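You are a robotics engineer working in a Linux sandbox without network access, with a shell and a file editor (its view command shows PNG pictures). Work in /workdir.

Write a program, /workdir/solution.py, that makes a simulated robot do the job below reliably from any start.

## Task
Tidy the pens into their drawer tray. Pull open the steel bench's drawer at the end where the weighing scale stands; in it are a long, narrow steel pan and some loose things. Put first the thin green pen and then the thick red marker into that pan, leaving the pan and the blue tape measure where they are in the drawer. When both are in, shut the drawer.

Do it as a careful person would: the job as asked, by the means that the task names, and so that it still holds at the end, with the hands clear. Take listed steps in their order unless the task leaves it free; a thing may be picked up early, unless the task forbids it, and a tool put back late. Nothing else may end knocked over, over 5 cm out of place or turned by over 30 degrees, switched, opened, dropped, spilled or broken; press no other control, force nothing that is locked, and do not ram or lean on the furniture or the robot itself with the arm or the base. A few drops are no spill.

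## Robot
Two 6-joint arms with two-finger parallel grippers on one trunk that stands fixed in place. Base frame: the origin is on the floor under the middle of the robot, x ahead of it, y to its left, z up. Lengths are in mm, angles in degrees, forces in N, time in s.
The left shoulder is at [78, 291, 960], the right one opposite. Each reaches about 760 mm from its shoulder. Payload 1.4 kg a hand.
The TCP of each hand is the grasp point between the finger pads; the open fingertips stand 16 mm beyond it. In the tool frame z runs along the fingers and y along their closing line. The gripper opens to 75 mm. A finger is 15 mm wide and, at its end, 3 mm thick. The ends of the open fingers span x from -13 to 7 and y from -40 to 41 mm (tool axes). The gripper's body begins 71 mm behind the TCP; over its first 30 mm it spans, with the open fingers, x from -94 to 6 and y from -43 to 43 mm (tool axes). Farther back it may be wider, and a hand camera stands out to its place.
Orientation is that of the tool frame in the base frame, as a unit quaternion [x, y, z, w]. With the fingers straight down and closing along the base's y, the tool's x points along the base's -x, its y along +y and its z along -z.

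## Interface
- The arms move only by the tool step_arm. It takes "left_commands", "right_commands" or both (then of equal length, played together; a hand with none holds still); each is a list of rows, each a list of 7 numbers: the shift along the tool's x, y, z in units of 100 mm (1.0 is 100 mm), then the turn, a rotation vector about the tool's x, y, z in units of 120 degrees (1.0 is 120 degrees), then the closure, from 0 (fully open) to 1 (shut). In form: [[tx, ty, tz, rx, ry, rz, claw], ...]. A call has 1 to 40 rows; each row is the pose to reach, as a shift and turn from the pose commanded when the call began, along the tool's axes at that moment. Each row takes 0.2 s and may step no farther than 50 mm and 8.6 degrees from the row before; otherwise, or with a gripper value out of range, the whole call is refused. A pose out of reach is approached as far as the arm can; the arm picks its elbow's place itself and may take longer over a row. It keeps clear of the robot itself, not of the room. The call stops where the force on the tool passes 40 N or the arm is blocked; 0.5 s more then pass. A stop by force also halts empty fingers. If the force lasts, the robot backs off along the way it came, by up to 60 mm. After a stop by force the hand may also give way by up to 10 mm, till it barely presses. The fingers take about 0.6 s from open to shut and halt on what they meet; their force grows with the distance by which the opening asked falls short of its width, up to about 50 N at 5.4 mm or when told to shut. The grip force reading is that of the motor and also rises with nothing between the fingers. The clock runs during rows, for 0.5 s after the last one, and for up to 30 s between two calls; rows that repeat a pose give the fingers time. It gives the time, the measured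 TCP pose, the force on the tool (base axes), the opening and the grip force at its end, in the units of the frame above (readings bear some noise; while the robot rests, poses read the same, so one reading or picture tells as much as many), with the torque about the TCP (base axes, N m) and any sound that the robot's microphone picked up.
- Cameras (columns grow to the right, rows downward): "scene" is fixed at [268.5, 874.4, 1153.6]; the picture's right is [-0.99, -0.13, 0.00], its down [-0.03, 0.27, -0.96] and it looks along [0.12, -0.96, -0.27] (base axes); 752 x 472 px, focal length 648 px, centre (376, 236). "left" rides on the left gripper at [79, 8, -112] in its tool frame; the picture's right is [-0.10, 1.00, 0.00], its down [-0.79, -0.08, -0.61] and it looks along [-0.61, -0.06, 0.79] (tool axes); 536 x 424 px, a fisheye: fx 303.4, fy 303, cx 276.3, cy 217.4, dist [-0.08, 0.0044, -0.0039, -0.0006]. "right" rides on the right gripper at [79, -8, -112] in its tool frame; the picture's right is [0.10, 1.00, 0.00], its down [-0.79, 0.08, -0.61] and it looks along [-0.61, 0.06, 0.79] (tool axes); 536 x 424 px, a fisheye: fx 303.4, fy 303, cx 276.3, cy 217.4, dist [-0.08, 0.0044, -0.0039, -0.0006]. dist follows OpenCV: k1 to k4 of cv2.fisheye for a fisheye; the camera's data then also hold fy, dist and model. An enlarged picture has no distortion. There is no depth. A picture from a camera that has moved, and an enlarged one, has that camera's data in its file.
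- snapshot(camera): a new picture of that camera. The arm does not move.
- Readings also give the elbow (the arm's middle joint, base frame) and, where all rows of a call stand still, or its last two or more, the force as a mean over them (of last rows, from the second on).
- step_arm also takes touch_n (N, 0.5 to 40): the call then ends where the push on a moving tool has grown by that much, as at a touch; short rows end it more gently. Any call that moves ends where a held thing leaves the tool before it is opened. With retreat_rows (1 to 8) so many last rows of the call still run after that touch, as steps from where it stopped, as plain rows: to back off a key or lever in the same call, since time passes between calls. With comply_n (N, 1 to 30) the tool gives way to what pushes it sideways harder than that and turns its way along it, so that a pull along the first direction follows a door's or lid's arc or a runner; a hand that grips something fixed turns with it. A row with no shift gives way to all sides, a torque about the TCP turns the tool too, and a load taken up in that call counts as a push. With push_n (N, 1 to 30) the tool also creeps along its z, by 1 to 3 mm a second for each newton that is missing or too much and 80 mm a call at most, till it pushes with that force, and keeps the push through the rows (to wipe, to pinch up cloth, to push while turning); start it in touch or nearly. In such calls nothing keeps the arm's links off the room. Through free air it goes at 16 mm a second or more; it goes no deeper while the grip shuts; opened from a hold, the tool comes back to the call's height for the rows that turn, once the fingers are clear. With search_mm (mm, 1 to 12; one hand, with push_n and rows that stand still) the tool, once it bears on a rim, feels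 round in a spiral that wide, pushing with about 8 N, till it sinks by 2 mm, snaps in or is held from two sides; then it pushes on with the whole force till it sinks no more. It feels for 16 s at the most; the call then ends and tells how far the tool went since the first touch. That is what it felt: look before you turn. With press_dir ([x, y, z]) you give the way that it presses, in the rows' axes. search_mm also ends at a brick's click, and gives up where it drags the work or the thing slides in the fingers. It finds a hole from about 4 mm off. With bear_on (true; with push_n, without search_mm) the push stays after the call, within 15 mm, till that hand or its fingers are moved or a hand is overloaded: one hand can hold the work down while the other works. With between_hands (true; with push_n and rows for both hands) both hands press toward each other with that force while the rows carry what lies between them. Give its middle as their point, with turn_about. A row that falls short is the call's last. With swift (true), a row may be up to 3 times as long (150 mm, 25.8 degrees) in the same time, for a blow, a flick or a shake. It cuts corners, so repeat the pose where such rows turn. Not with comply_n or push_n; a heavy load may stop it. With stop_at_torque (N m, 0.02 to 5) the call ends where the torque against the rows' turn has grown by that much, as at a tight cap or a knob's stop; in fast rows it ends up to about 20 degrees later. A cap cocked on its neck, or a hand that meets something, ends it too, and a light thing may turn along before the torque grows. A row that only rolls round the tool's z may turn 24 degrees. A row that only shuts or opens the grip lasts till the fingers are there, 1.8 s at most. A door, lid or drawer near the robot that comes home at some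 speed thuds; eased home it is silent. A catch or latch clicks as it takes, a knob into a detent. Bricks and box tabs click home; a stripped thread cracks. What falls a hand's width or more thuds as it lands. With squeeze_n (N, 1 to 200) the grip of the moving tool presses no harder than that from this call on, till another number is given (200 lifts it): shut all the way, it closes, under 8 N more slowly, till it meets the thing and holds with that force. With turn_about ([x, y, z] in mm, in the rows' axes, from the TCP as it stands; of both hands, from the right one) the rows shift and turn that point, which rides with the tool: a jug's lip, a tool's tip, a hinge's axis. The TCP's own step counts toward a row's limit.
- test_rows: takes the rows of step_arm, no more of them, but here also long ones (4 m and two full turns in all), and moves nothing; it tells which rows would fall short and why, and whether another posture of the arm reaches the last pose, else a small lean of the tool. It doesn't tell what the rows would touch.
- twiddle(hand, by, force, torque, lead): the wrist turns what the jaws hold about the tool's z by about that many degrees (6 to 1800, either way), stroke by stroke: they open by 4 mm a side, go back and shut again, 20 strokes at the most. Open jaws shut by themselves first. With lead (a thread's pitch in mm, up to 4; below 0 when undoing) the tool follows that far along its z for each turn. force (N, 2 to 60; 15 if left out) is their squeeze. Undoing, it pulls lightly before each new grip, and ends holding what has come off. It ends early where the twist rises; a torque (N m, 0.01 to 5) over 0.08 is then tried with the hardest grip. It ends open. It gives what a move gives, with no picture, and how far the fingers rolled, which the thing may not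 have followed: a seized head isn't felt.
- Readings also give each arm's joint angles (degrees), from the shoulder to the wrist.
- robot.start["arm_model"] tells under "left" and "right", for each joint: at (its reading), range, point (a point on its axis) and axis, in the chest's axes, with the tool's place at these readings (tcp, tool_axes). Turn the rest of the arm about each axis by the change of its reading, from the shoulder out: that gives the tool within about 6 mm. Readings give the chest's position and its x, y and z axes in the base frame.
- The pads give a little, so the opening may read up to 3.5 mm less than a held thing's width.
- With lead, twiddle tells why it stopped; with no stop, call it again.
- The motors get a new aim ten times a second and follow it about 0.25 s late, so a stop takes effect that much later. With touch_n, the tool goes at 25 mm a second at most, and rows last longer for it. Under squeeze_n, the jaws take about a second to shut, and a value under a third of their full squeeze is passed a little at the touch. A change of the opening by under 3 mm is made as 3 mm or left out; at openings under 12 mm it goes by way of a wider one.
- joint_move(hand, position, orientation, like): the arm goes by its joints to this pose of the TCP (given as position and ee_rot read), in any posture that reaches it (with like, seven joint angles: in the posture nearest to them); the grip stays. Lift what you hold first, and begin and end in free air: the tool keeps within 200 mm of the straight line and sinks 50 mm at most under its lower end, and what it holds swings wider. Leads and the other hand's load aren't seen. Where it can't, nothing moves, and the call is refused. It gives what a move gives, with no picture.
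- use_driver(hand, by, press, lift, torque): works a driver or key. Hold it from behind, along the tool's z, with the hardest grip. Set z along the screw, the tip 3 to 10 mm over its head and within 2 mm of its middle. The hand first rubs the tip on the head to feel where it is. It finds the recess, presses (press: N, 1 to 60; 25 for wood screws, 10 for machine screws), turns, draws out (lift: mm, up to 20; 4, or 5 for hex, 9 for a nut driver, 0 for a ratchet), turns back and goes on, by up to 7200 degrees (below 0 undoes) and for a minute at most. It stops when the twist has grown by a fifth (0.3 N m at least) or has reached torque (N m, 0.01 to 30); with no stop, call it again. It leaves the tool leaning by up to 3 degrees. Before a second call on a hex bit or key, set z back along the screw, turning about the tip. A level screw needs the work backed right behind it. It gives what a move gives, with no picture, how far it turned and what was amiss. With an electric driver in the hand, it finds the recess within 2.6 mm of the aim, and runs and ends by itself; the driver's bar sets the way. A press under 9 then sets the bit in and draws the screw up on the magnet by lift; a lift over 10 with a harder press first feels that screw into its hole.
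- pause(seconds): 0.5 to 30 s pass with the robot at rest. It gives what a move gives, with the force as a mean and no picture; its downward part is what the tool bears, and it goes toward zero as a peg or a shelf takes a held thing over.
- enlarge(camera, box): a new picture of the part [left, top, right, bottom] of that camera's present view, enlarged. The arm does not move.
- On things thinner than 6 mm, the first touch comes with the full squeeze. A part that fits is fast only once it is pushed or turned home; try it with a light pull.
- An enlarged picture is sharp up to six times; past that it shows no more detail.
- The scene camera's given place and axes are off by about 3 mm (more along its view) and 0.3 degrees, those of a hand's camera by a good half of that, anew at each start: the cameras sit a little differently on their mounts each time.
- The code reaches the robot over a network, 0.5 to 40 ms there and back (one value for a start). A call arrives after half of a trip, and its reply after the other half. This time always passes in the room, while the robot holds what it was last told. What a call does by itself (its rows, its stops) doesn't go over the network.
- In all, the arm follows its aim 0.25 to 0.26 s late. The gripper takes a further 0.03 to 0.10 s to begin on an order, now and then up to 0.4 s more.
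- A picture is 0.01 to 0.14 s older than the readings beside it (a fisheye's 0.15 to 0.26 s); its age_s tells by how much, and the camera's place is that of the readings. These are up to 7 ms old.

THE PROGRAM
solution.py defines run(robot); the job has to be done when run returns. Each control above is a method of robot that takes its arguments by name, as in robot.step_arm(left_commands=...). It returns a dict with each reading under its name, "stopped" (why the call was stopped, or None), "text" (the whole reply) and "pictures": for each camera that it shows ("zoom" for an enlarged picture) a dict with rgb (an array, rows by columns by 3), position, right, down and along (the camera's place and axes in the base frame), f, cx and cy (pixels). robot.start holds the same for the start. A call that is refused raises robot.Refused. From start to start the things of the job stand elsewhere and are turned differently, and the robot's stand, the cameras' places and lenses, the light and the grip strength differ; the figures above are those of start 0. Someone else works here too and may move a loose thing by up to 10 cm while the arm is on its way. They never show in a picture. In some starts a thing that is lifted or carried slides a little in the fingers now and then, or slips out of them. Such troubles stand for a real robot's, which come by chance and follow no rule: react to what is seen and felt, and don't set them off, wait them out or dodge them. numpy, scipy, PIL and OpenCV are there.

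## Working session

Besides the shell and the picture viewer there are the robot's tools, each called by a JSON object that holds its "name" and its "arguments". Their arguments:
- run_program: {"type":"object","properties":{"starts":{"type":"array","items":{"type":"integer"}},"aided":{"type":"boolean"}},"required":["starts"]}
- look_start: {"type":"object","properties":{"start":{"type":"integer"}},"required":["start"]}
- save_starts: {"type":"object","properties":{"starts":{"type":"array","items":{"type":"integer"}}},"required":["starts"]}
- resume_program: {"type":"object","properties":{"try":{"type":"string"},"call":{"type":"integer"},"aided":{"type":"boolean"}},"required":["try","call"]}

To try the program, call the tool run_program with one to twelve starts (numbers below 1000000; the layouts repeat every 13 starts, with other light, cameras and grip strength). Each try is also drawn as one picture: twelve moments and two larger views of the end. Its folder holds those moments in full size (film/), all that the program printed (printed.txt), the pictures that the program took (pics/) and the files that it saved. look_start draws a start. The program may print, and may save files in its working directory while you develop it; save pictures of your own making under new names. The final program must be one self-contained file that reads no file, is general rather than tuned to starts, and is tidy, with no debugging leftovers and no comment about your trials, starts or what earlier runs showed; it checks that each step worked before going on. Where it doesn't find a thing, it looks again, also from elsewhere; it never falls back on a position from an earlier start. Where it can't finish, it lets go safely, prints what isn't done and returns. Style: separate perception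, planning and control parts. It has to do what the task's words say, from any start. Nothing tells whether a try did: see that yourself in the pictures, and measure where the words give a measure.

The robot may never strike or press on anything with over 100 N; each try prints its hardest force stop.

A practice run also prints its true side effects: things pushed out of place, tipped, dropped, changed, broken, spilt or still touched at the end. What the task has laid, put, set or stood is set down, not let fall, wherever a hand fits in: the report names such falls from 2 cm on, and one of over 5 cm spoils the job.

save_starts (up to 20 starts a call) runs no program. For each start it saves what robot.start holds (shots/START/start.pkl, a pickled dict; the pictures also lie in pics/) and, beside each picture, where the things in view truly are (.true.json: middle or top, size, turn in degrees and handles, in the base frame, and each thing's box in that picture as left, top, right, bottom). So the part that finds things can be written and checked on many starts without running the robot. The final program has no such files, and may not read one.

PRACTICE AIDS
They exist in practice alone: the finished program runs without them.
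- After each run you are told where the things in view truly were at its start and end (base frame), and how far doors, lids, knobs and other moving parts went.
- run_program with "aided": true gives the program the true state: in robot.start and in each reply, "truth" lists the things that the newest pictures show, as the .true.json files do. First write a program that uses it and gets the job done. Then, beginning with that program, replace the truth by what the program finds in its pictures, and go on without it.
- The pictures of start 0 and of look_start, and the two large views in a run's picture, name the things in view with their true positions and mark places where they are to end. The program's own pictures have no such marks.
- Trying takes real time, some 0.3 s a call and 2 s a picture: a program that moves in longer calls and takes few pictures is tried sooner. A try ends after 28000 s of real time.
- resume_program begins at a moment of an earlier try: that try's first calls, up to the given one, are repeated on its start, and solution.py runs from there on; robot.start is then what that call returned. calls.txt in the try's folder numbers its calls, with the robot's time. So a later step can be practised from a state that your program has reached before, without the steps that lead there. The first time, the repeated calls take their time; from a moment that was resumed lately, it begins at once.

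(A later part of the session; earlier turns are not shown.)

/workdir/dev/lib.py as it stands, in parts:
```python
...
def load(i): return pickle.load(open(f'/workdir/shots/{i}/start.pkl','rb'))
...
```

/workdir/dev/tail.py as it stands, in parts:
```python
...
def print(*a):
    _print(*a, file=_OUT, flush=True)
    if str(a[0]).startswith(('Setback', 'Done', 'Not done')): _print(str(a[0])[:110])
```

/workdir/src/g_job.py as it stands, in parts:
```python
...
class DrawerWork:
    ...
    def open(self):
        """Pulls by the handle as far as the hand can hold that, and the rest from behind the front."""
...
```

```bash
cd /workdir && cat dev/sum.sh dev/chk.py dev/ed.py; ls runs/010_start7; tail -45 runs/010_start7/printed.txt | cut -c1-250
```

```text
#!/bin/sh
# brief of runs
for r in /workdir/runs/$1*; do echo "== $r"; grep -v "  gap \|  move " $r/printed.txt | sed 's/ yaw .* at \[/ at [/' | cut -c1-${2:-150}; done
# summary of aided runs: setbacks, true end places in the pan's frame, moves of things, perception errors
import sys,glob,pickle,re,os,numpy as np
np.set_printoptions(precision=0,suppress=True,linewidth=200)
for r in sorted(glob.glob('/workdir/runs/'+sys.argv[1]+'*'),key=lambda r:(r.split('_')[0],int(r.split('start')[1]))):
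    L=pickle.load(open(r+'/log.pkl','rb')); T={}; hist={}
    for i,(n,o) in enumerate(L):
        tr=o.get('truth') or []
        for t in tr:
            if t['name']=='tool drawer': H=np.array(t['handles'][0])*[1,1,0]
        for t in tr:
            if t['name'] in('pen','marker pen','small steel pan','tape measure') and any(u['name']=='tool drawer' for u in tr):
                p=np.r_[np.array(t['centre'])-H,t['yaw']]; h=hist.setdefault(t['name'],[])
                if (not h or np.abs(h[-1][1]-p)[:3].max()>6) and (p[2]<800): h.append((i,p))
                T[t['name']]=p
    f=r+'/detail.txt' if os.path.exists(r+'/detail.txt') else r+'/printed.txt'; txt=open(f).read()
    pan=T.get('small steel pan'); out=[]
    for k in('pen','marker pen'):
        if k in T:
            a=np.radians(pan[3]); d=T[k][:2]-pan[:2]; out.append('%s %s z%.0f yaw%.0f'%(k[:3],np.array([d@[np.cos(a),np.sin(a)],d@[-np.sin(a),np.cos(a)]]),T[k][2],(T[k][3]-pan[3]+90)%180-90))
    sh=[float(m) for m in re.findall(r'look \w+ sc \d+ ([\d.]+)',txt)]
    print(os.path.basename(r),'|',' '.join(out),'| min share %.2f'%min(sh),txt.strip().split('\n')[-1][:60])
    for k,h in hist.items():
        if len(h)>(2 if 'pen' in k else 1): print('      moved',k,[(i,p.round().tolist()) for i,p in h])
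    for l in txt.split('\n'):
        if l.startswith('Setback') or (l.startswith('   !') and 'reach' in l): print('     ',l[:150])
def sub(f,a,b,n=1):
    s=open(f).read(); assert s.count(a)==n,(f,a,s.count(a)); open(f,'w').write(s.replace(a,b))
def between(f,a,b,new):
    s=open(f).read(); i=s.index(a); j=s.index(b,i) if b else len(s); open(f,'w').write(s[:i]+new+s[j:])
A,B,C,D,E,F,G=['/workdir/src/'+n+'.py' for n in 'a_head b_model c_view d_filter e_plan f_control g_job'.split()]
calls.txt
film
film.png
log.pkl
looks.pkl
pics
printed.txt
solution.py
      red marker 0.93 seen 1.00 [105.  149.7 -75. ] true [104. 148. -75.]
 71   move right t 147 to [113.3 133.2 773.8] miss [-0.2  1.   0.3 -0.1 -0.  -0.1] F [-1.1 -0.6  1.2] gap 37.8
 72   move right t 149 to [110.1 135.2 749.8] miss [ 1.3  0.5  0.8  0.4 -0.1 -0.1] F [ 1.  -0.9  3.3] gap 37.8
 73   gap right 0 -> 19.1 force 22
 74   move right t 154 to [125.1 125.7 848.8] miss [ -8.3  -0.1 -17.3  -0.6   1.9   0.2] F [-0.2  0.4 -2. ] gap 19.1
    plan right red marker pen [ 185.7 -133.2   -7.3] along 15 z [-14. -13. -98.] gap 28 margins [18.8 24.1 29.  13.1]
 75   move right t 158 to [ 199.7 -137.2  856.8] miss [ 4.4  0.4 11.  -0.2 -1.1  0.1] F [-6.2  0.3 -0.7] gap 19.0
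 76 look right sc 55 0.84 0.00 op 380.2 (true 380.0) yaw 0.2 err [-6.7 -2.6 -1.  -2.1  1.5 -1.8  0.  -0.1 -0.3  0.  -0.4 -0. ] at [ 200.5 -135.7  870.1]
      pan 34 0.00 [ 209.  -155.1  179.4] true [ 203. -155.  179.]
      green pen 0.68 seen 1.00 [ 230.3 -177.4  -10.3] true [ 230. -178.  -10.]
 77   move right t 162 to [ 199.7 -137.2  789.8] miss [ 2.   0.7  6.3  0.  -0.9  0.3] F [0.  0.7 2.4] gap 19.0
 78   move right t 163 to [ 199.7 -137.2  789.8] miss [-2.4 -0.3 -4.7  0.1  0.8  0.1] F [-4.8 -0.6 -0.4] gap 19.0
 79   move right t 164 to [ 199.7 -137.2  759.8] miss [ 3.5  0.1  5.3  0.1 -0.6  0. ] F [-1.1  1.3  1.9] gap 19.0
 80   move right t 166 to [ 203.2 -137.1  760.8] miss [ 0.5  0.3  1.2  0.1 -0.1 -0. ] F [0.  0.2 1.8] gap 19.0
 81   gap right 28 -> 29.0 force 0
 82   move right t 170 to [ 199.7 -137.2  856.8] miss [ -5.6  -0.9 -15.5  -0.    1.7  -0.2] F [ 0.9  0.4 -0.8] gap 29.0
 83 look right sc 55 0.88 0.00 op 380.2 (true 380.0) yaw 0.2 err [-6.9 -2.5 -1.1 -2.1  1.5 -1.8 -0.9  0.  -0.7 -0.1 -0.7  0. ] at [ 192.9 -138.   840.6]
      green pen 0.60 seen 1.00 [ 230.  -177.6  -10.5] true [ 230. -178.  -10.]
      red marker 0.59 seen 0.66 [ 189.8 -138.4   -5. ] true [ 190. -141.   -5.]
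 84   gap right 0 -> 0.0 force 36
 85   move right t 177 to [-10.2 -70.  905.2] miss [ 2.8 -0.9  3.6  0.2 -0.6 -0.7] F [2.6 1.2 0.2] gap 0.0
 86 look right sc 46 0.70 0.66 op 380.3 (true 380.0) yaw 0.3 err [-7.1 -2.3 -1.2 -2.1  1.5 -1.8 -1.   0.9 -0.3 -0.1 -0.2 -0.4] at [ -7.7 -69.7 909.2]
 87   move right t 179 to [ 15.2 -70.  839.9] miss [ 1.9  2.   3.7  0.2 -1.1  0.1] F [-1.5  0.6  1.5] gap 0.0
 88   move right t 180 to [ 15.2 -70.  839.9] miss [ 1.   0.8  0.5  0.1 -0.2  0.5] F [-1.4  0.6  0.8] gap 0.0
 90   move right t 189 to [386.2 -70.  830.5] miss [-26.2  -3.9 -31.1  -3.8   6.5  -3.1] F [-19.5  -1.9   5.7] gap 0.0
 91   move right t 192 to [ 94.9 -70.  830.5] miss [-24.3  -3.7 -30.7  -3.6   6.6  -3.6] F [-22.2  -2.8   6.3] gap 0.0
 92   move right t 193 to [ 55.  -70.  830.5] miss [-23.8  -3.7 -30.5  -3.5   6.4  -3.7] F [-23.4  -3.    5.5] gap 0.0
   ! 93 stopped in row 4 (right hand): the force on the tool passed its limit at 40 N (the readings are from after the stop); the commanded pose is now the measured one []
 94   move right t 196 to [  6.  -70.  830.5] miss [-23.1  -2.3 -26.3  -3.9   7.2  -3.6] F [ 5.9  0.6 -1.9] gap 0.0
 95   move right t 198 to [-79.3 -66.4 835.9] miss [-2.6  1.2 -6.9 -0.5  1.5  0.1] F [ 6.7  3.  -4. ] gap 0.0
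 96 look right sc 36 0.87 0.58 op 4.7 (true 0.0) yaw 0.3 err [-7.7 -2.1 -1.3 -2.2  1.4 -1.8 -5.1  1.1 -0.3 -0.3 -0.   0.1] at [-81.1 -64.7 829.1]
Setback: the right arm stopped (stopped in row 4 (right hand): the force on the tool passed its limit at 40 N (the readings are from after the stop); the commanded pose is now the measured one)
 97   gap right 0 -> 0.0 force 0
 98   move right t 200 to [-59.8 -70.  854.4] miss [-1.   2.1  4.6  0.4 -0.9 -0.3] F [ 2.3  2.2 -0.9] gap 0.0
 99 look right sc 38 0.87 0.66 op 6.0 (true 0.0) yaw 0.3 err [-8.1 -2.  -1.2 -2.2  1.4 -1.9 -6.7  1.7  0.9 -0.4  0.1  0.2] at [-61.7 -67.2 860.5]
100   move right t 203 to [  6.  -70.  830.5] miss [-1.4 -1.1 13.2  0.3 -1.   0. ] F [-5.8 -0.9  2.4] gap 0.0
101   move right t 204 to [  6.  -70.  830.5] miss [-0.6 -0.1 -3.1  0.1  0.1  0. ] F [-5.4 -1.   2.5] gap 0.0
102   move right t 205 to [ 30.  -70.  830.5] miss [-5.3  1.6 -1.2 -0.7  0.4 -1.4] F [-17.7  -2.8   6.8] gap 0.0
103   move right t 206 to [ 34.  -70.  830.5] miss [-9.   1.8 -1.2 -1.4  0.8 -2.2] F [-23.4  -2.9   8.3] gap 0.0
104   move right t 208 to [ 40.  -70.  830.5] miss [-14.6   2.   -1.2  -2.6   1.4  -3.8] F [-30.1  -4.   10.2] gap 0.0
105   move right t 210 to [  6.  -70.  830.5] miss [ -0.6  -1.1 -17.4  -0.7   1.5  -0.5] F [ 4.6  1.8 -3.7] gap 0.0
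106   move right t 211 to [-59.8 -70.3 838.7] miss [ 2.1 -1.6  1.1  0.2  0.1  0.7] F [ 4.   0.5 -2.8] gap 0.0
107 look right sc 43 0.88 0.69 op 6.4 (true -0.0) yaw 0.3 err [-8.2 -2.  -1.3 -2.2  1.4 -1.9 -6.2  2.3 -0.3 -0.3 -0.1  0.1] at [-56.9 -71.2 838.4]
109   move right t 218 to [-428.4 -332.   986.6] miss [-6.6  3.1 -0.8 -0.  -0.9  0.1] F [-1.8  2.4 -1.3] gap 0.0
Done.
```

```bash
cd /workdir && cut -c1-230 runs/010_start11/printed.txt
```

```text
  1   move left t 3 to [-350.  430.  990.] miss [-1.9 -2.5  1.6  0.2  0.1  0.1] F [-3.1 -2.7 -2.7] gap 75.0
  2   gap right 0 -> 0.0 force 32
  4   move right t 7 to [-147.5  -70.   915. ] miss [-0.9 -1.6  6.1  0.6 -0.2 -0. ] F [-0.6 -1.6  0.7] gap 0.0
    drawer [683.2 -56.3] true [676.0, -50.0, 790.0]
  6   gap right 44 -> 44.2 force 0
  7   move right t 21 to [-79.5 -40.  861.6] miss [-2.9  2.7 -3.2 -0.4  0.3 -0.1] F [-4.7 -2.5  0.6] gap 44.2
  8 look right sc 32 0.68 0.63 op -0.0 (true 0.0) yaw 0.0 err [ 0.3 -0.9  7.8  0.2 -0.   0.4 -0.3 -0.7  0.6  0.   0.5 -0. ] at [-80.3 -41.9 860.2]
  9   move right t 23 to [-34.9 -40.  821.4] miss [ 1.3 -2.9  1.3 -0.3 -0.1 -0.1] F [-5.4 -3.   1.5] gap 44.2
 10 look right sc 42 0.71 0.66 op -0.1 (true 0.0) yaw -0.0 err [-0.1 -0.5  6.5  0.  -0.3  0.5 -0.8  0.1 -0.2  0.1  0.2  0. ] at [-35.7 -40.2 821.3]
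 11   move right t 25 to [  2.2 -40.  788. ] miss [ 3.1  2.6  2.   0.2 -1.1  0. ] F [-8.1 -3.5  2.1] gap 44.2
 12 look right sc 36 0.70 0.59 op 0.1 (true 0.0) yaw -0.0 err [-0.2 -0.5  6.3 -0.  -0.3  0.5 -1.3  1.3 -2.7  0.4 -1.   0.2] at [  4.7 -36.  787.4]
 13   move right t 27 to [  2.2 -40.  788. ] miss [ 0.1 -0.1 -1.3 -0.2  0.3  0.4] F [-4.5 -1.5  0.4] gap 44.2
 14   gap right 0 -> 11.0 force 50
 16   move right t 36 to [-333.7  -40.1  787.4] miss [16.2  3.   0.3  1.  -0.5  1.2] F [16.4  2.3 -4.8] gap 11.0
 17   move right t 38 to [-301.4  -37.1  787.7] miss [-14.8  -0.9  -0.5  -0.3   0.3  -0.3] F [ 1. -1.  0.] gap 11.0
 18   gap right 44 -> 44.0 force 0
 19 look right sc 36 0.59 0.54 op 318.5 (true 317.5) yaw -0.1 err [-0.7 -1.4  5.8 -0.2 -0.2  0.4 -0.2 -0.5 -0.8  0.3 -0.2  0.3] at [ -0.3 -45.1 786.3]
 20   gap right 44 -> 44.0 force 0
 21   move right t 42 to [-18.9 -45.1 803. ] miss [ 2.   1.6 -0.4 -0.   0.1 -0.2] F [ 2.3  0.8 -2.6] gap 44.0
 22   move right t 44 to [-16.9 -43.5 892.6] miss [-1.9 -1.2 -3.6 -0.5  0.5 -0. ] F [ 1.2  0.3 -2.1] gap 44.0
 23   gap right 0 -> 0.0 force 39
 24   move right t 48 to [  86.2 -170.   907.5] miss [-2.1 -1.6  4.2  0.2 -1.1 -0.3] F [-5.6 -1.8 -0.9] gap 0.0
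 25 look right sc 53 0.85 0.39 op 320.9 (true 317.5) yaw -0.1 err [-1.4 -2.5  5.2 -0.6 -0.   0.2  1.4 -1.8  0.9  0.2 -0.6 -0.2] at [  88.5 -174.7  912.6]
 26   move right t 50 to [  86.9 -170.   837.5] miss [ 3.7 -0.9  6.9  0.3 -0.2 -0.1] F [ 0.1 -0.7  1.2] gap 0.0
 27   move right t 52 to [  86.9 -170.   837.5] miss [-0.8  0.3 -1.4  0.2  0.2  0.2] F [ 0.4 -0.3  1.6] gap 0.0
 28   move right t 54 to [  30.2 -170.   837.3] miss [43.2  1.5 -5.3  1.  -9.1  0.6] F [11.5 -0.8 -0.8] gap 0.0
 29   move right t 57 to [ -21.8 -170.   836.9] miss [ 91.7   4.   -1.    1.7 -20.    1.1] F [17.  -3.2  0. ] gap 0.0
 30   move right t 62 to [ -79.9 -170.   836.5] miss [ 92.7   2.6  -2.    1.  -20.6   0.9] F [17.2 -4.3  4.3] gap 0.0
 31   move right t 63 to [ -31.  -170.   836.5] miss [ 92.3   2.6  -1.7   0.8 -20.6   0.8] F [17.1 -5.1  3. ] gap 0.0
 32   move right t 64 to [ -29.5 -170.   836.5] miss [ 94.    2.6  -1.7   0.8 -20.6   0.8] F [18.3 -5.4  2.7] gap 0.0
 33   move right t 66 to [ -31.2 -170.   836.5] miss [ 98.1   2.8  -1.6   1.  -21.1   0.9] F [19.9 -6.8  2.6] gap 0.0
 34   move right t 69 to [  89.4 -170.   837.3] miss [-3.6  1.8 -3.7  0.1  0.4  0.4] F [-3.8 -1.1  0.2] gap 0.0
 35   move right t 71 to [  96.7 -168.3  902.7] miss [-0.5  1.4 -8.2 -0.4  1.   0. ] F [-0.8 -0.6 -1.6] gap 0.0
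 36 look right sc 51 0.89 0.76 op 386.0 (true 380.0) yaw -0.1 err [-1.5 -2.5  4.5 -0.8 -0.   0.1  1.4 -0.7 -0.7  0.2 -0.4 -0.3] at [  99.6 -165.8  892. ]
 37   gap right 75 -> 74.8 force 0
 38   move right t 77 to [ 151. -130.  933.] miss [-0.6 -0.3  8.1  0.7 -1.1  0.6] F [-6.2 -1.2 -0.7] gap 74.8
 39 look right sc 63 0.86 0.18 op 380.1 (true 380.0) yaw -0.1 err [-1.4 -2.4  4.4 -0.9 -0.1  0.1  1.5  0.9  0.4  0.  -0.5 -0. ] at [ 151.3 -128.4  942. ]
      pan 19 0.57 [239.5 -93.8 112.5] true [240. -94. -68.]
 40   gap right 0 -> 0.0 force 34
 41   move right t 82 to [ 162.7 -149.7  928. ] miss [ 1.5 -0.7  0.4 -0.1 -0.2 -0.7] F [-3.3 -0.6 -0.3] gap 0.0
 42 look right sc 65 0.74 0.28 op 380.4 (true 380.0) yaw -0.1 err [-1.4 -2.5  4.2 -0.9 -0.1  0.1  2.4 -1.  -0.1 -0.1 -0.3 -0.1] at [ 165.8 -152.8  927.7]
      pan 36 0.58 [239.3 -94.5 112.7] true [240. -94. -68.]
      green pen 0.88 seen 1.00 [ 258.1  173.1 -133.3] true [ 256.  172. -133.]
      red marker 0.73 seen 1.00 [164.5 156.2  82.9] true [166. 152.  83.]
      green pen 0.85 seen 1.00 [ 257.2  170.  -132.7] true [ 256.  172. -133.]
      red marker 0.64 seen 1.00 [163.7 155.   82.9] true [166. 152.  83.]
    plan left green pen pen [ 257.2  170.  -132.7] along 36 z [-42.   4. -91.] gap 29 margins [43.4 22.  29.  18.4]
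 43   move right t 90 to [ -46.7 -384.6  993.4] miss [ 2.2 -0.1 -3.3 -0.5  0.5  0.3] F [ 2.3 -0.6  1.4] gap 0.0
 44   gap left 29 -> 28.4 force 0
 45   move left t 95 to [214.2 127.8 848.3] miss [ 4.1  2.9  4.1 -0.8 -0.2 -0.1] F [-5.5  3.1 -0.7] gap 28.4
 46 look left sc 22 0.82 0.00 op 380.9 (true 380.0) yaw -0.1 err [10.2  1.7 -7.3  4.  -0.3  2.4  1.6  0.3 -1.2  0.1  0.5 -0.1] at [221.1 141.  841.7]
      green pen 0.97 seen 1.00 [ 260.3  172.6 -134.1] true [ 256.  172. -133.]
 47   move left t 97 to [229.5 142.5 781.3] miss [-2.9  0.1 -3.9  0.6  0.6 -0.2] F [ 2.8 -1.6 -0.4] gap 28.4
 48 look left sc 13 0.72 0.00 op 381.0 (true 380.0) yaw -0.0 err [11.   1.2 -7.8  4.2 -0.3  2.3  1.6 -0.6 -1.5  0.   0.5 -0. ] at [227.4 140.9 776.4]
      green pen 0.95 seen 1.00 [ 260.8  174.1 -133.7] true [ 256.  172. -133.]
 49   move left t 99 to [231.7 145.1 773.3] miss [-0.5 -0.7 -4.   0.2 -0.2  0.1] F [ 0.7 -1.9 -1.2] gap 28.4
 50   move left t 100 to [231.7 145.1 773.3] miss [-2.   0.8 -3.7  0.4  0.2 -0. ] F [-1.3  0.2 -1.5] gap 28.4
 51   move left t 102 to [235.5 148.6 749.3] miss [ 3.6 -0.3 12.7 -0.4 -1.1  0.5] F [-1.6  0.3  1.3] gap 28.4
 52   move left t 103 to [239.2 148.2 755. ] miss [ 1.1 -0.8  2.1 -0.2 -0.2  0. ] F [-1.   0.2  0.8] gap 28.4
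 53   gap left 0 -> 0.0 force 39
 54   gap left 29 -> 29.0 force 0
 55   move left t 109 to [217.3 132.3 848.3] miss [ -3.4   4.5 -16.6   0.4   1.7  -0.2] F [ 1.6 -0.3 -2.1] gap 29.0
Setback: the fingers missed the green pen
 56   gap left 75 -> 75.0 force 0
 57   move left t 113 to [151. 130. 928.] miss [ 5.1 -3.   8.2 -0.8 -2.2  0.2] F [-5.2  2.8 -2.5] gap 75.0
 58 look left sc 70 0.85 0.00 op 380.1 (true 380.0) yaw -0.0 err [10.9  2.  -6.5  4.8 -0.8  1.6 -0.5  0.8  0.4 -0.   0.4 -0. ] at [150.  129.2 939.7]
      pan 14 0.58 [240.1 -94.5 112.2] true [240. -94. -68.]
      green pen 0.90 seen 0.90 [ 266.9  164.3 -129.5] true [ 269.  162. -128.]
      red marker 0.89 seen 1.00 [164.1 153.5  82.9] true [166. 152.  83.]
    plan left green pen pen [ 266.9  164.3 -129.5] along 34 z [-41.  13. -91.] gap 36 margins [51.  18.5 32.8 30.9]
 59   gap left 36 -> 36.0 force 0
 60   move left t 122 to [217.4 122.1 848.9] miss [-11.7   6.1 -11.5   1.1   2.8  -0. ] F [ 5.9 -2.6 -0.5] gap 36.0
 61 look left sc 25 0.80 0.00 op 380.7 (true 380.0) yaw -0.0 err [11.6  1.9 -7.3  4.9 -0.8  1.6  2.  -0.1 -1.6  0.1  0.1  0. ] at [209.6 127.2 834.6]
      green pen 0.97 seen 1.00 [ 267.9  164.9 -128.6] true [ 269.  162. -128.]
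 62   move left t 125 to [237.3 134.4 781.9] miss [ 2.8 -2.7 11.9 -0.5 -1.3  0.3] F [-3.1  1.6  0.6] gap 36.0
 63 look left sc 21 0.85 0.00 op 381.1 (true 380.0) yaw 0.0 err [12.   1.4 -7.3  5.1 -0.7  1.5  2.5 -1.3 -1.5  0.3  0.5  0.3] at [241.3 130.1 793.6]
      green pen 0.97 seen 1.00 [ 267.7  165.3 -127.9] true [ 269.  162. -128.]
 64   move left t 127 to [239.6 135.9 773.9] miss [ 1.9 -2.   2.6  0.1 -0.5 -0.1] F [-1.1 -1.1  1.8] gap 36.0
 65   move left t 128 to [239.6 135.9 773.9] miss [ 1.  -0.5  0.4 -0.  -0.4  0.2] F [-0.3  1.4  1.1] gap 36.0
 66   move left t 130 to [245.1 139.5 749.9] miss [-2.6  1.5 -1.4 -0.1  0.6  0. ] F [-7.5  2.9  2.8] gap 36.0
 67   gap left 0 -> 8.8 force 31
 68   move left t 135 to [218.8 122.4 848.9] miss [ -4.6   3.7 -15.3   0.7   1.9  -0.3] F [ 0.1  0.7 -2.2] gap 8.8
    plan left green pen pen [253.2 -75.9 109.2] along 34 z [-41.  13. -91.] gap 21 margins [20.7 24.6 24.1 15.4]
 69   move left t 140 to [225.  -34.3 852.2] miss [ 5.3 -0.5 13.6 -0.3 -1.7  1.1] F [-0.3  0.9  0.5] gap 8.8
 70 look left sc 44 0.71 0.00 op 382.8 (true 380.0) yaw -0.1 err [13.2  1.7 -8.2  5.2 -0.7  1.7  4.   3.4 -2.7  0.1  0.1 -0.1] at [235.2 -28.7 863.5]
      pan 25 0.59 [239.2 -94.5 112.5] true [240. -94. -68.]
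      red marker 0.00 seen 0.00 [164.  153.5  82.9] true [166. 152.  83.]
 71   move left t 144 to [234.  -41.3 785.2] miss [ 1.3  0.2  5.8 -0.  -0.3 -0.4] F [-1.3  2.5  0.8] gap 8.8
 72   move left t 145 to [234.  -41.3 785.2] miss [ 0.8 -1.6 -0.2 -0.2 -0.1 -0.3] F [ 2.3 -2.4  1.3] gap 8.8
 73   move left t 147 to [237.7 -44.3 755.2] miss [-2.8  0.9 -1.8  0.   0.2 -0.3] F [-2.6  3.3  1.9] gap 8.8
 74   gap left 21 -> 20.8 force 0
 75   move left t 151 to [225.1 -34.2 852.2] miss [ -2.4   1.9 -18.6   0.8   1.1   0.2] F [ 3.1 -1.6 -1. ] gap 20.8
 76 look left sc 45 0.74 0.00 op 383.2 (true 380.0) yaw -0.1 err [13.3  1.7 -8.2  5.3 -0.7  1.7  3.6  3.5 -3.1  0.3  0.2 -0.1] at [222.7 -32.  833.1]
      green pen 0.73 seen 1.00 [258.  -75.3 113.5] true [258. -70. 114.]
      red marker 0.00 seen 0.00 [164.  153.5  82.9] true [166. 152.  83.] unsure
    plan right red marker pen [164.1 153.5  82.9] along -19 z [ 30. -24. -92.] gap 40 margins [52.4 22.9 30.9 20.2]
 77   move left t 160 to [-42.  473.1 982.8] miss [-2.7 -1.6 -3.2 -0.8 -0.5  0.1] F [-2.5 -2.8 -1.4] gap 20.8
 78   gap right 40 -> 40.0 force 0
 79   move right t 166 to [138.7 115.3 850.2] miss [ 0.  -5.3  9.2  0.1 -0.3 -0.8] F [-4.2 -4.6  0.5] gap 40.0
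 80 look right sc 39 0.75 0.00 op 382.7 (true 380.0) yaw -0.1 err [-9.7 -2.6  3.8 -0.8 -0.1  0.2  0.2 -3.2 -3.3 -0.1  0.  -0.2] at [137.  106.7 855.4]
      red marker 0.85 seen 1.00 [164.5 156.1  83.1] true [166. 152.  83.]
 81   move right t 169 to [153.4 131.4 783.2] miss [ 0.5  0.9 -0.2  0.   0.2 -0.1] F [-4.2 -5.6  0.8] gap 40.0
 82 look right sc 24 0.80 0.00 op 382.8 (true 380.0) yaw -0.1 err [-9.9 -3.   3.2 -0.8 -0.1  0.1  0.1 -5.1 -4.8 -0.1 -0.3  0. ] at [153.7 130.  781. ]
      red marker 0.82 seen 1.00 [163.3 155.2  83.3] true [166. 152.  83.]
 83   move right t 170 to [153.9 132.2 775.2] miss [ 0.1  0.6  0.7  0.  -0.3  0.1] F [-3.8 -4.3  1.5] gap 40.0
 84   move right t 172 to [158.2 136.2 751.2] miss [-0.8  1.7  6.3  0.3  0.2  0.3] F [-6.6 -8.1  3.3] gap 40.0
 85   move right t 173 to [157.4 137.9 753.2] miss [ 0.1 -0.   4.2 -0.  -0.  -0. ] F [-5.2 -6.5  5.2] gap 40.0
 86   gap right 0 -> 15.8 force 23
 87   move right t 178 to [138.  116.9 850.2] miss [ -2.8  -3.8 -22.9  -1.7   1.8   0.4] F [-0.1 -1.6 -2.6] gap 15.8
    plan right red marker pen [ 231.4 -101.9  -69. ] along -19 z [ 30. -24. -92.] gap 28 margins [15.  17.3 34.4 16.3]
 89   move right t 185 to [211.  -61.8 854.1] miss [-2.1  4.2  3.2  1.  -0.2  0.4] F [5.8 3.2 0.1] gap 15.8
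 90 look right sc 50 0.74 0.00 op 382.9 (true 380.0) yaw -0.2 err [-10.3  -2.5   2.7  -0.8  -0.1   0.1  -2.3   4.   -2.1   0.   -0.3   0. ] at [206.  -47.5 859.6]
      pan 24 0.65 [239.3 -94.5 112.5] true [240. -94. -68.]
      green pen 0.52 seen 0.88 [258.3 -73.7 112.8] true [258. -70. 114.]
 91   move right t 189 to [220.3 -77.7 787.1] miss [ 1.5  0.1 10.8  0.5 -0.8 -0.2] F [-5.2 -1.4  0. ] gap 15.8
 92   move right t 190 to [220.3 -77.7 787.1] miss [-0.3 -0.4 -0.1  0.2 -0.  -0.2] F [-8.5 -3.   0.3] gap 15.8
 93   move right t 192 to [224.2 -84.3 757.1] miss [ 3.6  1.3  4.1  0.2 -0.6 -0. ] F [-1.6  0.5  1.9] gap 15.8
 94   move right t 193 to [227.8 -83.  758.1] miss [0. 0. 3. 0. 0. 0.] F [-5.5 -1.   2.2] gap 15.8
 95   gap right 28 -> 28.8 force 0
 96   move right t 197 to [211.1 -61.8 854.1] miss [ -2.6  -3.2 -21.8  -1.1   1.9   0.1] F [ 0.8 -0.2 -1.4] gap 28.8
 97 look right sc 49 0.77 0.00 op 383.3 (true 380.0) yaw -0.2 err [-10.4  -2.6   2.6  -0.9  -0.1   0.1  -1.7   2.   -2.   -0.   -0.4  -0.2] at [209.4 -67.1 832.3]
      green pen 0.71 seen 0.92 [258.  -73.4 113.2] true [258. -70. 114.]
      red marker 0.83 seen 1.00 [228.1 -98.1 -69.3] true [226. -93. -69.]
 98   gap right 0 -> 0.0 force 29
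100   move right t 207 to [ -7.8 -70.  906. ] miss [-2.   0.9  0.3 -0.  -0.4 -0.4] F [2.5 2.6 0.1] gap 0.0
101 look right sc 48 0.67 0.59 op 382.9 (true 380.0) yaw -0.2 err [-10.5  -2.6   2.5  -0.9  -0.2   0.2  -0.1  -0.4  -0.7   0.1  -0.2  -0.3] at [ -8.5 -71.5 907.5]
102   move right t 209 to [ 15.6 -70.  840.1] miss [ 2.7 -0.7  7.7  0.4 -0.8  0.1] F [0.2 0.8 1.3] gap 0.0
103   move right t 210 to [ 15.6 -70.  840.1] miss [ 0.  -1.3 -1.2 -0.   0.   0.1] F [0.6 1.1 0.7] gap 0.0
105   move right t 220 to [388.9 -70.  830.5] miss [-25.5  -1.  -24.7  -4.2   4.4  -3.1] F [-20.8  -3.6   6. ] gap 0.0
106   move right t 222 to [ 92.9 -70.  830.5] miss [-23.8  -0.9 -23.9  -4.1   4.5  -3.8] F [-20.9  -3.7   6.1] gap 0.0
107   move right t 224 to [ 54.2 -70.  830.5] miss [-24.3  -0.6 -23.9  -4.2   4.8  -3.9] F [-25.7  -4.4   8. ] gap 0.0
   ! 108 stopped in row 3 (right hand): the force on the tool passed its limit at 40 N (the readings are from after the stop); the commanded pose is now the measured one []
109   move right t 227 to [  6.  -70.  830.5] miss [-27.    0.6 -25.6  -5.2   6.1  -4.1] F [ 4.6  2.2 -3.4] gap 0.0
110   move right t 228 to [-83.7 -62.3 835.4] miss [-2.   1.3 -3.3 -0.2  0.6  0.2] F [ 3.4  3.1 -2.6] gap 0.0
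111 look right sc 34 0.87 0.54 op 5.5 (true 0.0) yaw -0.1 err [-11.6  -2.7   2.1  -1.   -0.3   0.1  -7.5  -0.6  -0.8  -0.2  -0.2  -0.1] at [-89.8 -61.5 832.1]
Setback: the right arm stopped (stopped in row 3 (right hand): the force on the tool passed its limit at 40 N (the readings are from after the stop); the commanded pose is now the measured one)
112   gap right 0 -> 0.0 force 0
113   move right t 231 to [-59.8 -70.  854.4] miss [ 0.   0.1  2.1 -0.1 -0.6 -0.6] F [ 3.4  2.4 -1.3] gap 0.0
114 look right sc 42 0.89 0.74 op 6.3 (true 0.0) yaw -0.1 err [-11.9  -2.7   2.1  -1.1  -0.3   0.1  -7.9  -0.4  -0.4  -0.2   0.1  -0.1] at [-60.1 -69.8 857.1]
115   move right t 233 to [  6.  -70.  830.5] miss [-1.9  2.1 13.3  1.  -1.5 -0.3] F [-5.2 -2.8  1.3] gap 0.0
116   move right t 234 to [  6.  -70.  830.5] miss [ 0.5  0.5  0.2 -0.   0.2  0.3] F [-6.4 -2.3  2.6] gap 0.0
117   move right t 236 to [ 30.  -70.  830.5] miss [-8.7  2.4  1.  -2.2  1.5 -2.1] F [-22.9  -4.8   7.4] gap 0.0
118   move right t 237 to [ 34.  -70.  830.5] miss [-12.5   2.5   1.   -2.9   1.9  -3. ] F [-26.   -4.1   9.4] gap 0.0
119   move right t 238 to [  6.  -70.  830.5] miss [ -0.2  -0.9 -16.1  -1.1   1.9  -0. ] F [ 5.7  3.2 -3.2] gap 0.0
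120   move right t 240 to [-59.1 -70.4 840.5] miss [ 2.7 -1.3  0.   0.1  0.   0.8] F [ 5.1  1.8 -1.9] gap 0.0
121 look right sc 42 0.89 0.66 op 6.2 (true -0.0) yaw -0.1 err [-11.9  -2.8   2.   -1.1  -0.3   0.1  -6.8  -0.8  -1.1  -0.1  -0.   -0.1] at [-55.4 -72.2 839.7]
123   move right t 247 to [-433.5 -385.9  990.1] miss [-6.2  1.7 -1.6  0.1 -0.9 -0.1] F [-2.8  1.8 -2.7] gap 0.0
Done.
```

```bash
cd /workdir && for r in runs/009_* runs/010_*; do echo "== $r"; grep -n "move right" $r/printed.txt | awk '/-170\. / || / -70\. /' | python -c "
import sys,re,numpy as np
H=[];P=[]
for l in sys.stdin:
    m=re.search(r'to \[(.*?)\] miss \[(.*?)\] F \[(.*?)\]',l); to,mi,F=[np.array(g.split(),float) for g in m.groups()]
    if abs(to[1]+170)<.1 and mi[0]>20: H.append('%.0f/%.0f/%.0f'%(mi[0],mi[4],F[0]))
    if abs(to[1]+70)<.1 and F[0]<-9: P.append('%.0f/%.0f'%(mi[0],F[0]))
print('  hook',' '.join(H)); print('  push',' '.join(P))
"; done; python dev/chk.py 009; python dev/chk.py 010
```

```text
== runs/009_start1
  hook 66/-14/12 64/-14/12 64/-14/12 63/-14/12 67/-14/14
  push -22/-14 -20/-15 -20/-14 -22/-21 -26/-24 -30/-27
== runs/009_start2
  hook 57/-11/13 65/-14/11 61/-13/12 62/-13/13 66/-14/14
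  push -15/-13 -15/-14 -19/-21 -23/-26 -28/-29
== runs/009_start3
  hook 78/-17/13 72/-16/14 72/-16/13 75/-16/15
  push -23/-15 -21/-17 -22/-16 -24/-23 -28/-27
== runs/010_start10
  hook 53/-11/14 105/-23/16 105/-22/16 105/-22/18 108/-24/19
  push -25/-19 -25/-20 -23/-20 -26/-26 -29/-30
== runs/010_start11
  hook 43/-9/12 92/-20/17 93/-21/17 92/-21/17 94/-21/18 98/-21/20
  push -26/-21 -24/-21 -24/-26 -9/-23 -12/-26
== runs/010_start12
  hook 80/-18/16 72/-16/14 75/-17/15
  push -25/-16 -24/-17 -25/-18 -27/-22 -31/-28
== runs/010_start15
  hook 61/-13/14 88/-19/15 84/-18/15 86/-19/17
  push -24/-18 -22/-18 -23/-21 -27/-24 -31/-28
== runs/010_start4
  hook 46/-10/10 99/-22/18 101/-22/18 101/-22/18 100/-22/19 103/-22/19
  push -26/-20 -24/-20 -26/-34
== runs/010_start5
  hook 73/-16/12 68/-15/12 68/-15/11 71/-15/13
  push -21/-14 -21/-15 -20/-14 -23/-22 -27/-25 -31/-29
== runs/010_start6
  hook 80/-17/17 96/-21/18 94/-20/18 94/-20/18 97/-21/19
  push -26/-19 -26/-20 -26/-21 -28/-27 -31/-31
== runs/010_start7
  hook 48/-10/11 102/-23/18 108/-24/18 109/-24/18 112/-24/20
  push -26/-20 -24/-22 -24/-23 -5/-18 -9/-23 -15/-30
== runs/010_start8
  hook 86/-18/16 79/-17/14 80/-17/17 84/-18/18
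  push -26/-17 -23/-19 -26/-25 -30/-28
== runs/010_start9
  hook 104/-22/18 98/-21/18 99/-21/18 99/-22/19 104/-22/20
  push -32/-20 -30/-22 -32/-22 -35/-29
009_start1 | pen [-18.  26.] z744 yaw-8 mar [ -2. -19.] z747 yaw-8 | min share 0.63 Done.
      moved pen [(25, [274.0, 221.0, 740.0, -14.0]), (61, [228.0, -39.0, 771.0, -87.0]), (63, [231.0, -36.0, 752.0, -82.0]), (65, [231.0, -36.0, 744.0, -80.0])]
      moved marker pen [(38, [98.0, 171.0, 744.0, -86.0]), (82, [203.0, -62.0, 781.0, -79.0]), (84, [200.0, -64.0, 751.0, -80.0]), (86, [193.0, -65.0, 747.0, -80.0])]
009_start2 | pen [-2. 19.] z744 yaw-1 mar [  5. -15.] z747 yaw1 | min share 0.64 Done.
      moved pen [(25, [178.0, 166.0, 740.0, 139.0]), (81, [295.0, -85.0, 768.0, 95.0]), (83, [303.0, -78.0, 743.0, 96.0])]
      moved marker pen [(38, [75.0, 45.0, 744.0, -86.0]), (100, [273.0, -99.0, 779.0, -83.0]), (101, [269.0, -97.0, 772.0, -83.0]), (102, [268.0, -89.0, 750.0, -83.0])]
      Setback: a move was refused (row 13 steps farther than a row can; nothing moved)
      Setback: a move was refused (row 13 steps farther than a row can; nothing moved)
      Setback: a move was refused (row 13 steps farther than a row can; nothing moved)
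      Setback: a move was refused (row 13 steps farther than a row can; nothing moved)
         ! 60 None [('right hand out of reach, approached as far as the arm can', "row 1 (row 1: the arm can't take that pose from this posture; short by 0.
      Setback: a move was refused (row 10 steps farther than a row can; nothing moved)
      Setback: a move was refused (row 1 steps farther than a row can; nothing moved)
009_start3 | pen [-1. 19.] z745 yaw-1 mar [ -0. -24.] z748 yaw-1 | min share 0.67 Done.
      moved pen [(25, [221.0, 77.0, 740.0, 157.0]), (52, [247.0, -98.0, 789.0, 151.0]), (53, [242.0, -100.0, 776.0, 150.0]), (54, [246.0, -99.0, 749.0, 150.0])]
      moved marker pen [(33, [132.0, 188.0, 744.0, 169.0]), (67, [188.0, 124.0, 744.0, 151.0]), (87, [231.0, -134.0, 787.0, -30.0]), (88, [226.0, -137.0, 773.0, -30.0]), (89, [226.0, -137.0, 750.0, -30.0])]
      Setback: the right arm stopped (stopped in row 11 (right hand): the held thing left the tool; the commanded pose is now the measured one)
010_start4 | pen [-13.  24.] z743 yaw-1 mar [ 12. -20.] z747 yaw7 | min share 0.65 Done.
      moved pen [(25, [250.0, 194.0, 740.0, -160.0]), (59, [179.0, -86.0, 769.0, 89.0]), (61, [183.0, -94.0, 744.0, 89.0])]
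      moved marker pen [(39, [111.0, 133.0, 744.0, 97.0]), (82, [151.0, -119.0, 782.0, -84.0]), (83, [148.0, -120.0, 775.0, -84.0]), (84, [149.0, -119.0, 750.0, -84.0])]
      Setback: the green pen is not where it was
010_start5 | pen [ -1. -10.] z743 yaw-1 mar [-12.  27.] z749 yaw-4 | min share 0.60 Done.
      moved pen [(25, [273.0, 127.0, 740.0, -20.0]), (53, [134.0, -79.0, 780.0, 90.0]), (54, [127.0, -81.0, 772.0, 91.0]), (55, [134.0, -78.0, 748.0, 90.0])]
      moved marker pen [(37, [116.0, 154.0, 744.0, 106.0]), (70, [176.0, -66.0, 786.0, 86.0]), (71, [172.0, -68.0, 777.0, 86.0]), (72, [175.0, -67.0, 753.0, 86.0])]
010_start6 | pen [-2. 17.] z745 yaw-2 mar [-11. -27.] z747 yaw8 | min share 0.66 Done.
      moved pen [(25, [245.0, 133.0, 740.0, -52.0]), (54, [217.0, -120.0, 783.0, 0.0]), (55, [209.0, -119.0, 767.0, 0.0]), (56, [215.0, -112.0, 745.0, 0.0])]
      moved marker pen [(37, [94.0, 103.0, 744.0, -71.0]), (71, [205.0, -150.0, 784.0, 10.0]), (73, [206.0, -150.0, 757.0, 10.0]), (75, [209.0, -156.0, 747.0, 10.0])]
010_start7 | pen [-27.  23.] z745 yaw-9 mar [ 13. -14.] z747 yaw-4 | min share 0.64 Done.
      moved pen [(25, [257.0, 161.0, 740.0, -10.0]), (60, [226.0, -179.0, 784.0, -10.0]), (61, [222.0, -180.0, 775.0, -10.0]), (62, [230.0, -179.0, 752.0, -10.0]), (63, [230.0, -178.0, 745.0, -10.0])]
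      moved marker pen [(39, [104.0, 148.0, 744.0, -75.0]), (77, [189.0, -135.0, 786.0, -5.0]), (78, [184.0, -136.0, 775.0, -5.0]), (79, [190.0, -135.0, 756.0, -5.0]), (81, [191.0, -141.0, 747.0, -5.0])]
         ! 45 None [('left hand out of reach, approached as far as the arm can', 'row 16 (row 16: joint 4 at its end (1 is at the shoulder); short by 17.0 m
      Setback: the right arm stopped (stopped in row 4 (right hand): the force on the tool passed its limit at 40 N (the readings are from after the stop); 
010_start8 | pen [-9. 16.] z743 yaw-4 mar [ 16. -30.] z747 yaw9 | min share 0.66 Done.
      moved pen [(25, [228.0, 161.0, 740.0, 70.0]), (50, [224.0, 154.0, 740.0, 75.0]), (69, [181.0, -94.0, 791.0, -94.0]), (70, [176.0, -89.0, 770.0, -94.0]), (71, [182.0, -96.0, 745.0, -94.0]), (72, [192.0, -97.0, 745.0, -95.0]), (73, [180.0, -95.0, 743.0, -94.0])]
      moved marker pen [(37, [116.0, 164.0, 744.0, 101.0]), (90, [146.0, -118.0, 784.0, -82.0]), (92, [145.0, -119.0, 751.0, -82.0]), (94, [134.0, -120.0, 747.0, -81.0])]
      Setback: the left arm stopped (stopped in row 11 (left hand): the held thing left the tool; the commanded pose is now the measured one)
010_start9 | pen [-2. 23.] z745 yaw-2 mar [ -9. -11.] z748 yaw7 | min share 0.68 Done.
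      moved pen [(25, [256.0, 155.0, 740.0, 83.0]), (54, [247.0, -148.0, 785.0, 11.0]), (55, [243.0, -152.0, 775.0, 11.0]), (56, [246.0, -153.0, 747.0, 11.0])]
      moved marker pen [(38, [98.0, 138.0, 744.0, 111.0]), (72, [247.0, -119.0, 788.0, 20.0]), (73, [244.0, -121.0, 779.0, 20.0]), (74, [245.0, -117.0, 751.0, 20.0])]
010_start10 | pen [ 7. 18.] z743 yaw5 mar [  8. -20.] z748 yaw5 | min share 0.63 Done.
      moved pen [(25, [261.0, 104.0, 740.0, 164.0]), (59, [184.0, -107.0, 781.0, 96.0]), (60, [178.0, -110.0, 769.0, 96.0]), (61, [181.0, -109.0, 745.0, 95.0])]
      moved marker pen [(37, [127.0, 175.0, 744.0, -120.0]), (80, [153.0, -108.0, 786.0, 95.0]), (81, [150.0, -109.0, 779.0, 95.0]), (82, [149.0, -109.0, 749.0, 95.0])]
         ! 43 None [('left hand out of reach, approached as far as the arm can', 'row 16 (row 16: joint 4 at its end (1 is at the shoulder); short by 17.0 m
010_start11 | pen [-16.  26.] z745 yaw2 mar [ -6. -12.] z747 yaw-1 | min share 0.59 Done.
      moved pen [(25, [256.0, 172.0, 740.0, -133.0]), (54, [270.0, 161.0, 740.0, -128.0]), (71, [248.0, -71.0, 786.0, 108.0]), (72, [247.0, -73.0, 779.0, 108.0]), (73, [247.0, -73.0, 748.0, 108.0]), (74, [258.0, -70.0, 745.0, 113.0])]
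      moved marker pen [(36, [166.0, 152.0, 744.0, 83.0]), (91, [226.0, -86.0, 786.0, -69.0]), (92, [225.0, -87.0, 775.0, -69.0]), (93, [232.0, -91.0, 750.0, -69.0])]
      Setback: the fingers missed the green pen
      Setback: the right arm stopped (stopped in row 3 (right hand): the force on the tool passed its limit at 40 N (the readings are from after the stop); 
010_start12 | pen [ 18. -38.] z744 yaw-6 mar [ 5. 17.] z747 yaw-6 | min share 0.60 Done.
      moved pen [(25, [261.0, 159.0, 740.0, 54.0]), (54, [212.0, -73.0, 775.0, -69.0]), (55, [209.0, -73.0, 766.0, -69.0]), (56, [214.0, -78.0, 744.0, -69.0]), (57, [236.0, -70.0, 744.0, -69.0])]
      moved marker pen [(36, [139.0, 139.0, 744.0, 67.0]), (73, [202.0, -101.0, 785.0, -69.0]), (74, [198.0, -103.0, 776.0, -69.0]), (75, [199.0, -103.0, 748.0, -69.0]), (77, [192.0, -106.0, 747.0, -69.0])]
010_start15 | pen [ 3. 20.] z744 yaw-2 mar [  6. -16.] z747 yaw-1 | min share 0.61 Done.
      moved pen [(25, [178.0, 166.0, 740.0, 139.0]), (51, [297.0, -92.0, 770.0, 93.0]), (53, [303.0, -83.0, 744.0, 94.0])]
      moved marker pen [(36, [75.0, 45.0, 744.0, -86.0]), (69, [273.0, -100.0, 783.0, -84.0]), (70, [266.0, -97.0, 774.0, -84.0]), (71, [269.0, -89.0, 752.0, -85.0])]
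```

```bash
cd /workdir && grep -n -B6 -A6 "out of reach" runs/010_start7/printed.txt | cut -c1-420; grep -n -B12 -A8 "not where it was" runs/010_start4/printed.txt | cut -c1-220; python - <<'E'
import pickle,numpy as np
L=pickle.load(open('/workdir/runs/010_start7/log.pkl','rb'))
for i in (43,44,45,46,47):
    n,o=L[i]; print(n,o.get('left_position'),o.get('left_joint angles'))
m=L[0][1]['arm_model']['left']; print(m['range'])
E
```

```text
42-      green pen 0.69 seen 1.00 [256.1 162.1 -13.9] true [257. 161. -10.]
43-      red marker 0.54 seen 1.00 [101.9 154.4 -74.7] true [104. 148. -75.] unsure
44-      green pen 0.56 seen 1.00 [255.7 161.7 -14.3] true [257. 161. -10.]
45-      red marker 0.41 seen 1.00 [100.5 155.  -74. ] true [104. 148. -75.] unsure
46- 43   move right t 88 to [ -43.4 -336.2  987.3] miss [ 6.1 -3.  -2.2 -0.1  0.   0.8] F [ 2.7 -2.   1. ] gap 0.0
47- 44   gap left 75 -> 75.0 force 0
48:   ! 45 None [('left hand out of reach, approached as far as the arm can', 'row 16 (row 16: joint 4 at its end (1 is at the shoulder); short by 17.0 mm and 1.0 degrees)')]
49- 45   move left t 92 to [151. 130. 903.] miss [-0.1  9.2  0.3 -1.8 -3.   1.6] F [-12.2   7.2  -4.4] gap 75.0
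50- 46 look left sc 61 0.82 0.00 op 379.8 (true 380.0) yaw 0.0 err [ 7.9  0.2 -5.6  3.9  0.2  2.   1.3  0.  -0.9  0.2  0.4 -0.2] at [151.1 150.6 898.2]
51-      pan 70 0.72 [ 203.  -155.   179.5] true [ 203. -155.  179.]
52-      green pen 0.95 seen 1.00 [258.3 162.1 -10.7] true [257. 161. -10.]
53-      red marker 0.95 seen 1.00 [104.8 149.  -75.1] true [104. 148. -75.]
54-    plan right green pen pen [258.3 162.1 -10.7] along -7 z [ 42.  29. -86.] gap 33 margins [61.6 23.2 73.6  9. ]
41- 42 look right sc 63 0.72 0.27 op 380.4 (true 380.0) yaw -0.2 err [ 2.7  0.3 -0.2  0.2 -2.   0.2  3.9 -1.2  0.  -0.2 -0.1 -0. ] at [ 163.3 -153.4  942.9]
42-      pan 62 0.86 [ 164.  -107.3   90.1] true [ 164. -107.  -90.]
43-      green pen 0.90 seen 1.00 [ 251.   191.8 -159.5] true [ 250.  194. -160.]
44-      red marker 0.81 seen 1.00 [108.1 136.1  96.6] true [111. 133.  97.]
45-      green pen 0.87 seen 1.00 [ 249.7  188.5 -159.2] true [ 250.  194. -160.]
46-      red marker 0.50 seen 0.62 [107.  136.5  96.4] true [111. 133.  97.]
47-    plan left green pen pen [ 249.7  188.5 -159.2] along 32 z [-40. -12. -91.] gap 29 margins [42.6 17.9 34.5 23. ]
48- 43   move right t 91 to [ -47.6 -377.4  990.2] miss [ 4.  -1.8 -1.3  0.2  0.4  0.3] F [ 2.7 -0.3  1.1] gap 0.0
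49- 44   gap left 29 -> 29.4 force 0
50- 45   move left t 96 to [203.8 162.5 848.9] miss [ 0.5  0.6  4.6 -0.4 -0.  -0.1] F [-6.1  3.3 -0.1] gap 29.4
51- 46 look left sc 25 0.89 0.00 op 380.4 (true 380.0) yaw -0.2 err [ 1.6 -5.3 -0.6 -2.3  1.1 -0.1  0.3 -0.8 -0.1  0.2 -0.1  0. ] at [217.6 152.2 854. ]
52-      green pen 0.94 seen 1.00 [ 261.1  193.2 -160.7] true [ 250.  194. -160.]
53:Setback: the green pen is not where it was
54-    plan left green pen pen [ 261.1  193.2 -160.7] along 35 z [-42. -15. -89.] gap 35 margins [37.1 16.7 36.2 25.8]
55- 47   gap left 35 -> 34.3 force 0
56- 48   move left t 103 to [204.4 159.3 849. ] miss [ 4.3 -1.2 -1.9 -0.1 -0.3  0.5] F [ 2.3 -1.3  0.6] gap 34.3
57- 49 look left sc 26 0.90 0.00 op 380.1 (true 380.0) yaw -0.2 err [ 1.5 -5.6 -0.4 -2.3  1.2 -0.2  0.2 -0.8  0.1  0.2 -0.2  0. ] at [208.6 157.9 847.6]
58-      green pen 0.97 seen 1.00 [ 263.2  194.6 -161.3] true [ 250.  194. -160.]
59- 50   move left t 106 to [224.  175.3 782. ] miss [-0.5 -2.   5.7  0.2 -0.7 -0.2] F [-0.5 -0.6  2.1] gap 34.3
60- 51 look left sc 15 0.84 0.00 op 380.1 (true 380.0) yaw -0.2 err [ 1.8 -6.3 -1.  -2.1  1.2 -0.2  0.  -1.2 -0.7  0.3  0.1 -0. ] at [223.  172.5 786.3]
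61-      green pen 0.98 seen 1.00 [ 262.2  195.9 -160.6] true [ 250.  194. -160.]
step_arm:43 [248.8, 428.5, 989.4] [-33.5, 0.2, 0.0, 102.3, 77.7, 90.1, -3.6]
step_arm:44 [248.8, 428.5, 989.4] [-33.5, 0.2, 0.0, 102.3, 77.7, 90.1, -3.6]
step_arm:45 [452.6, 39.3, 903.3] [30.8, 58.8, 0.0, 33.8, 83.9, 90.1, 32.4]
snapshot:46 None None
step_arm:47 [246.9, 430.2, 1010.4] [-32.3, 1.9, 0.0, 96.2, 83.9, 92.8, -2.7]
[[-148.0, 173.0], [-88.0, 118.0], [0.0, 0.0], [2.0, 175.0], [-88.0, 88.0], [2.0, 178.0], [-118.0, 118.0]]
```

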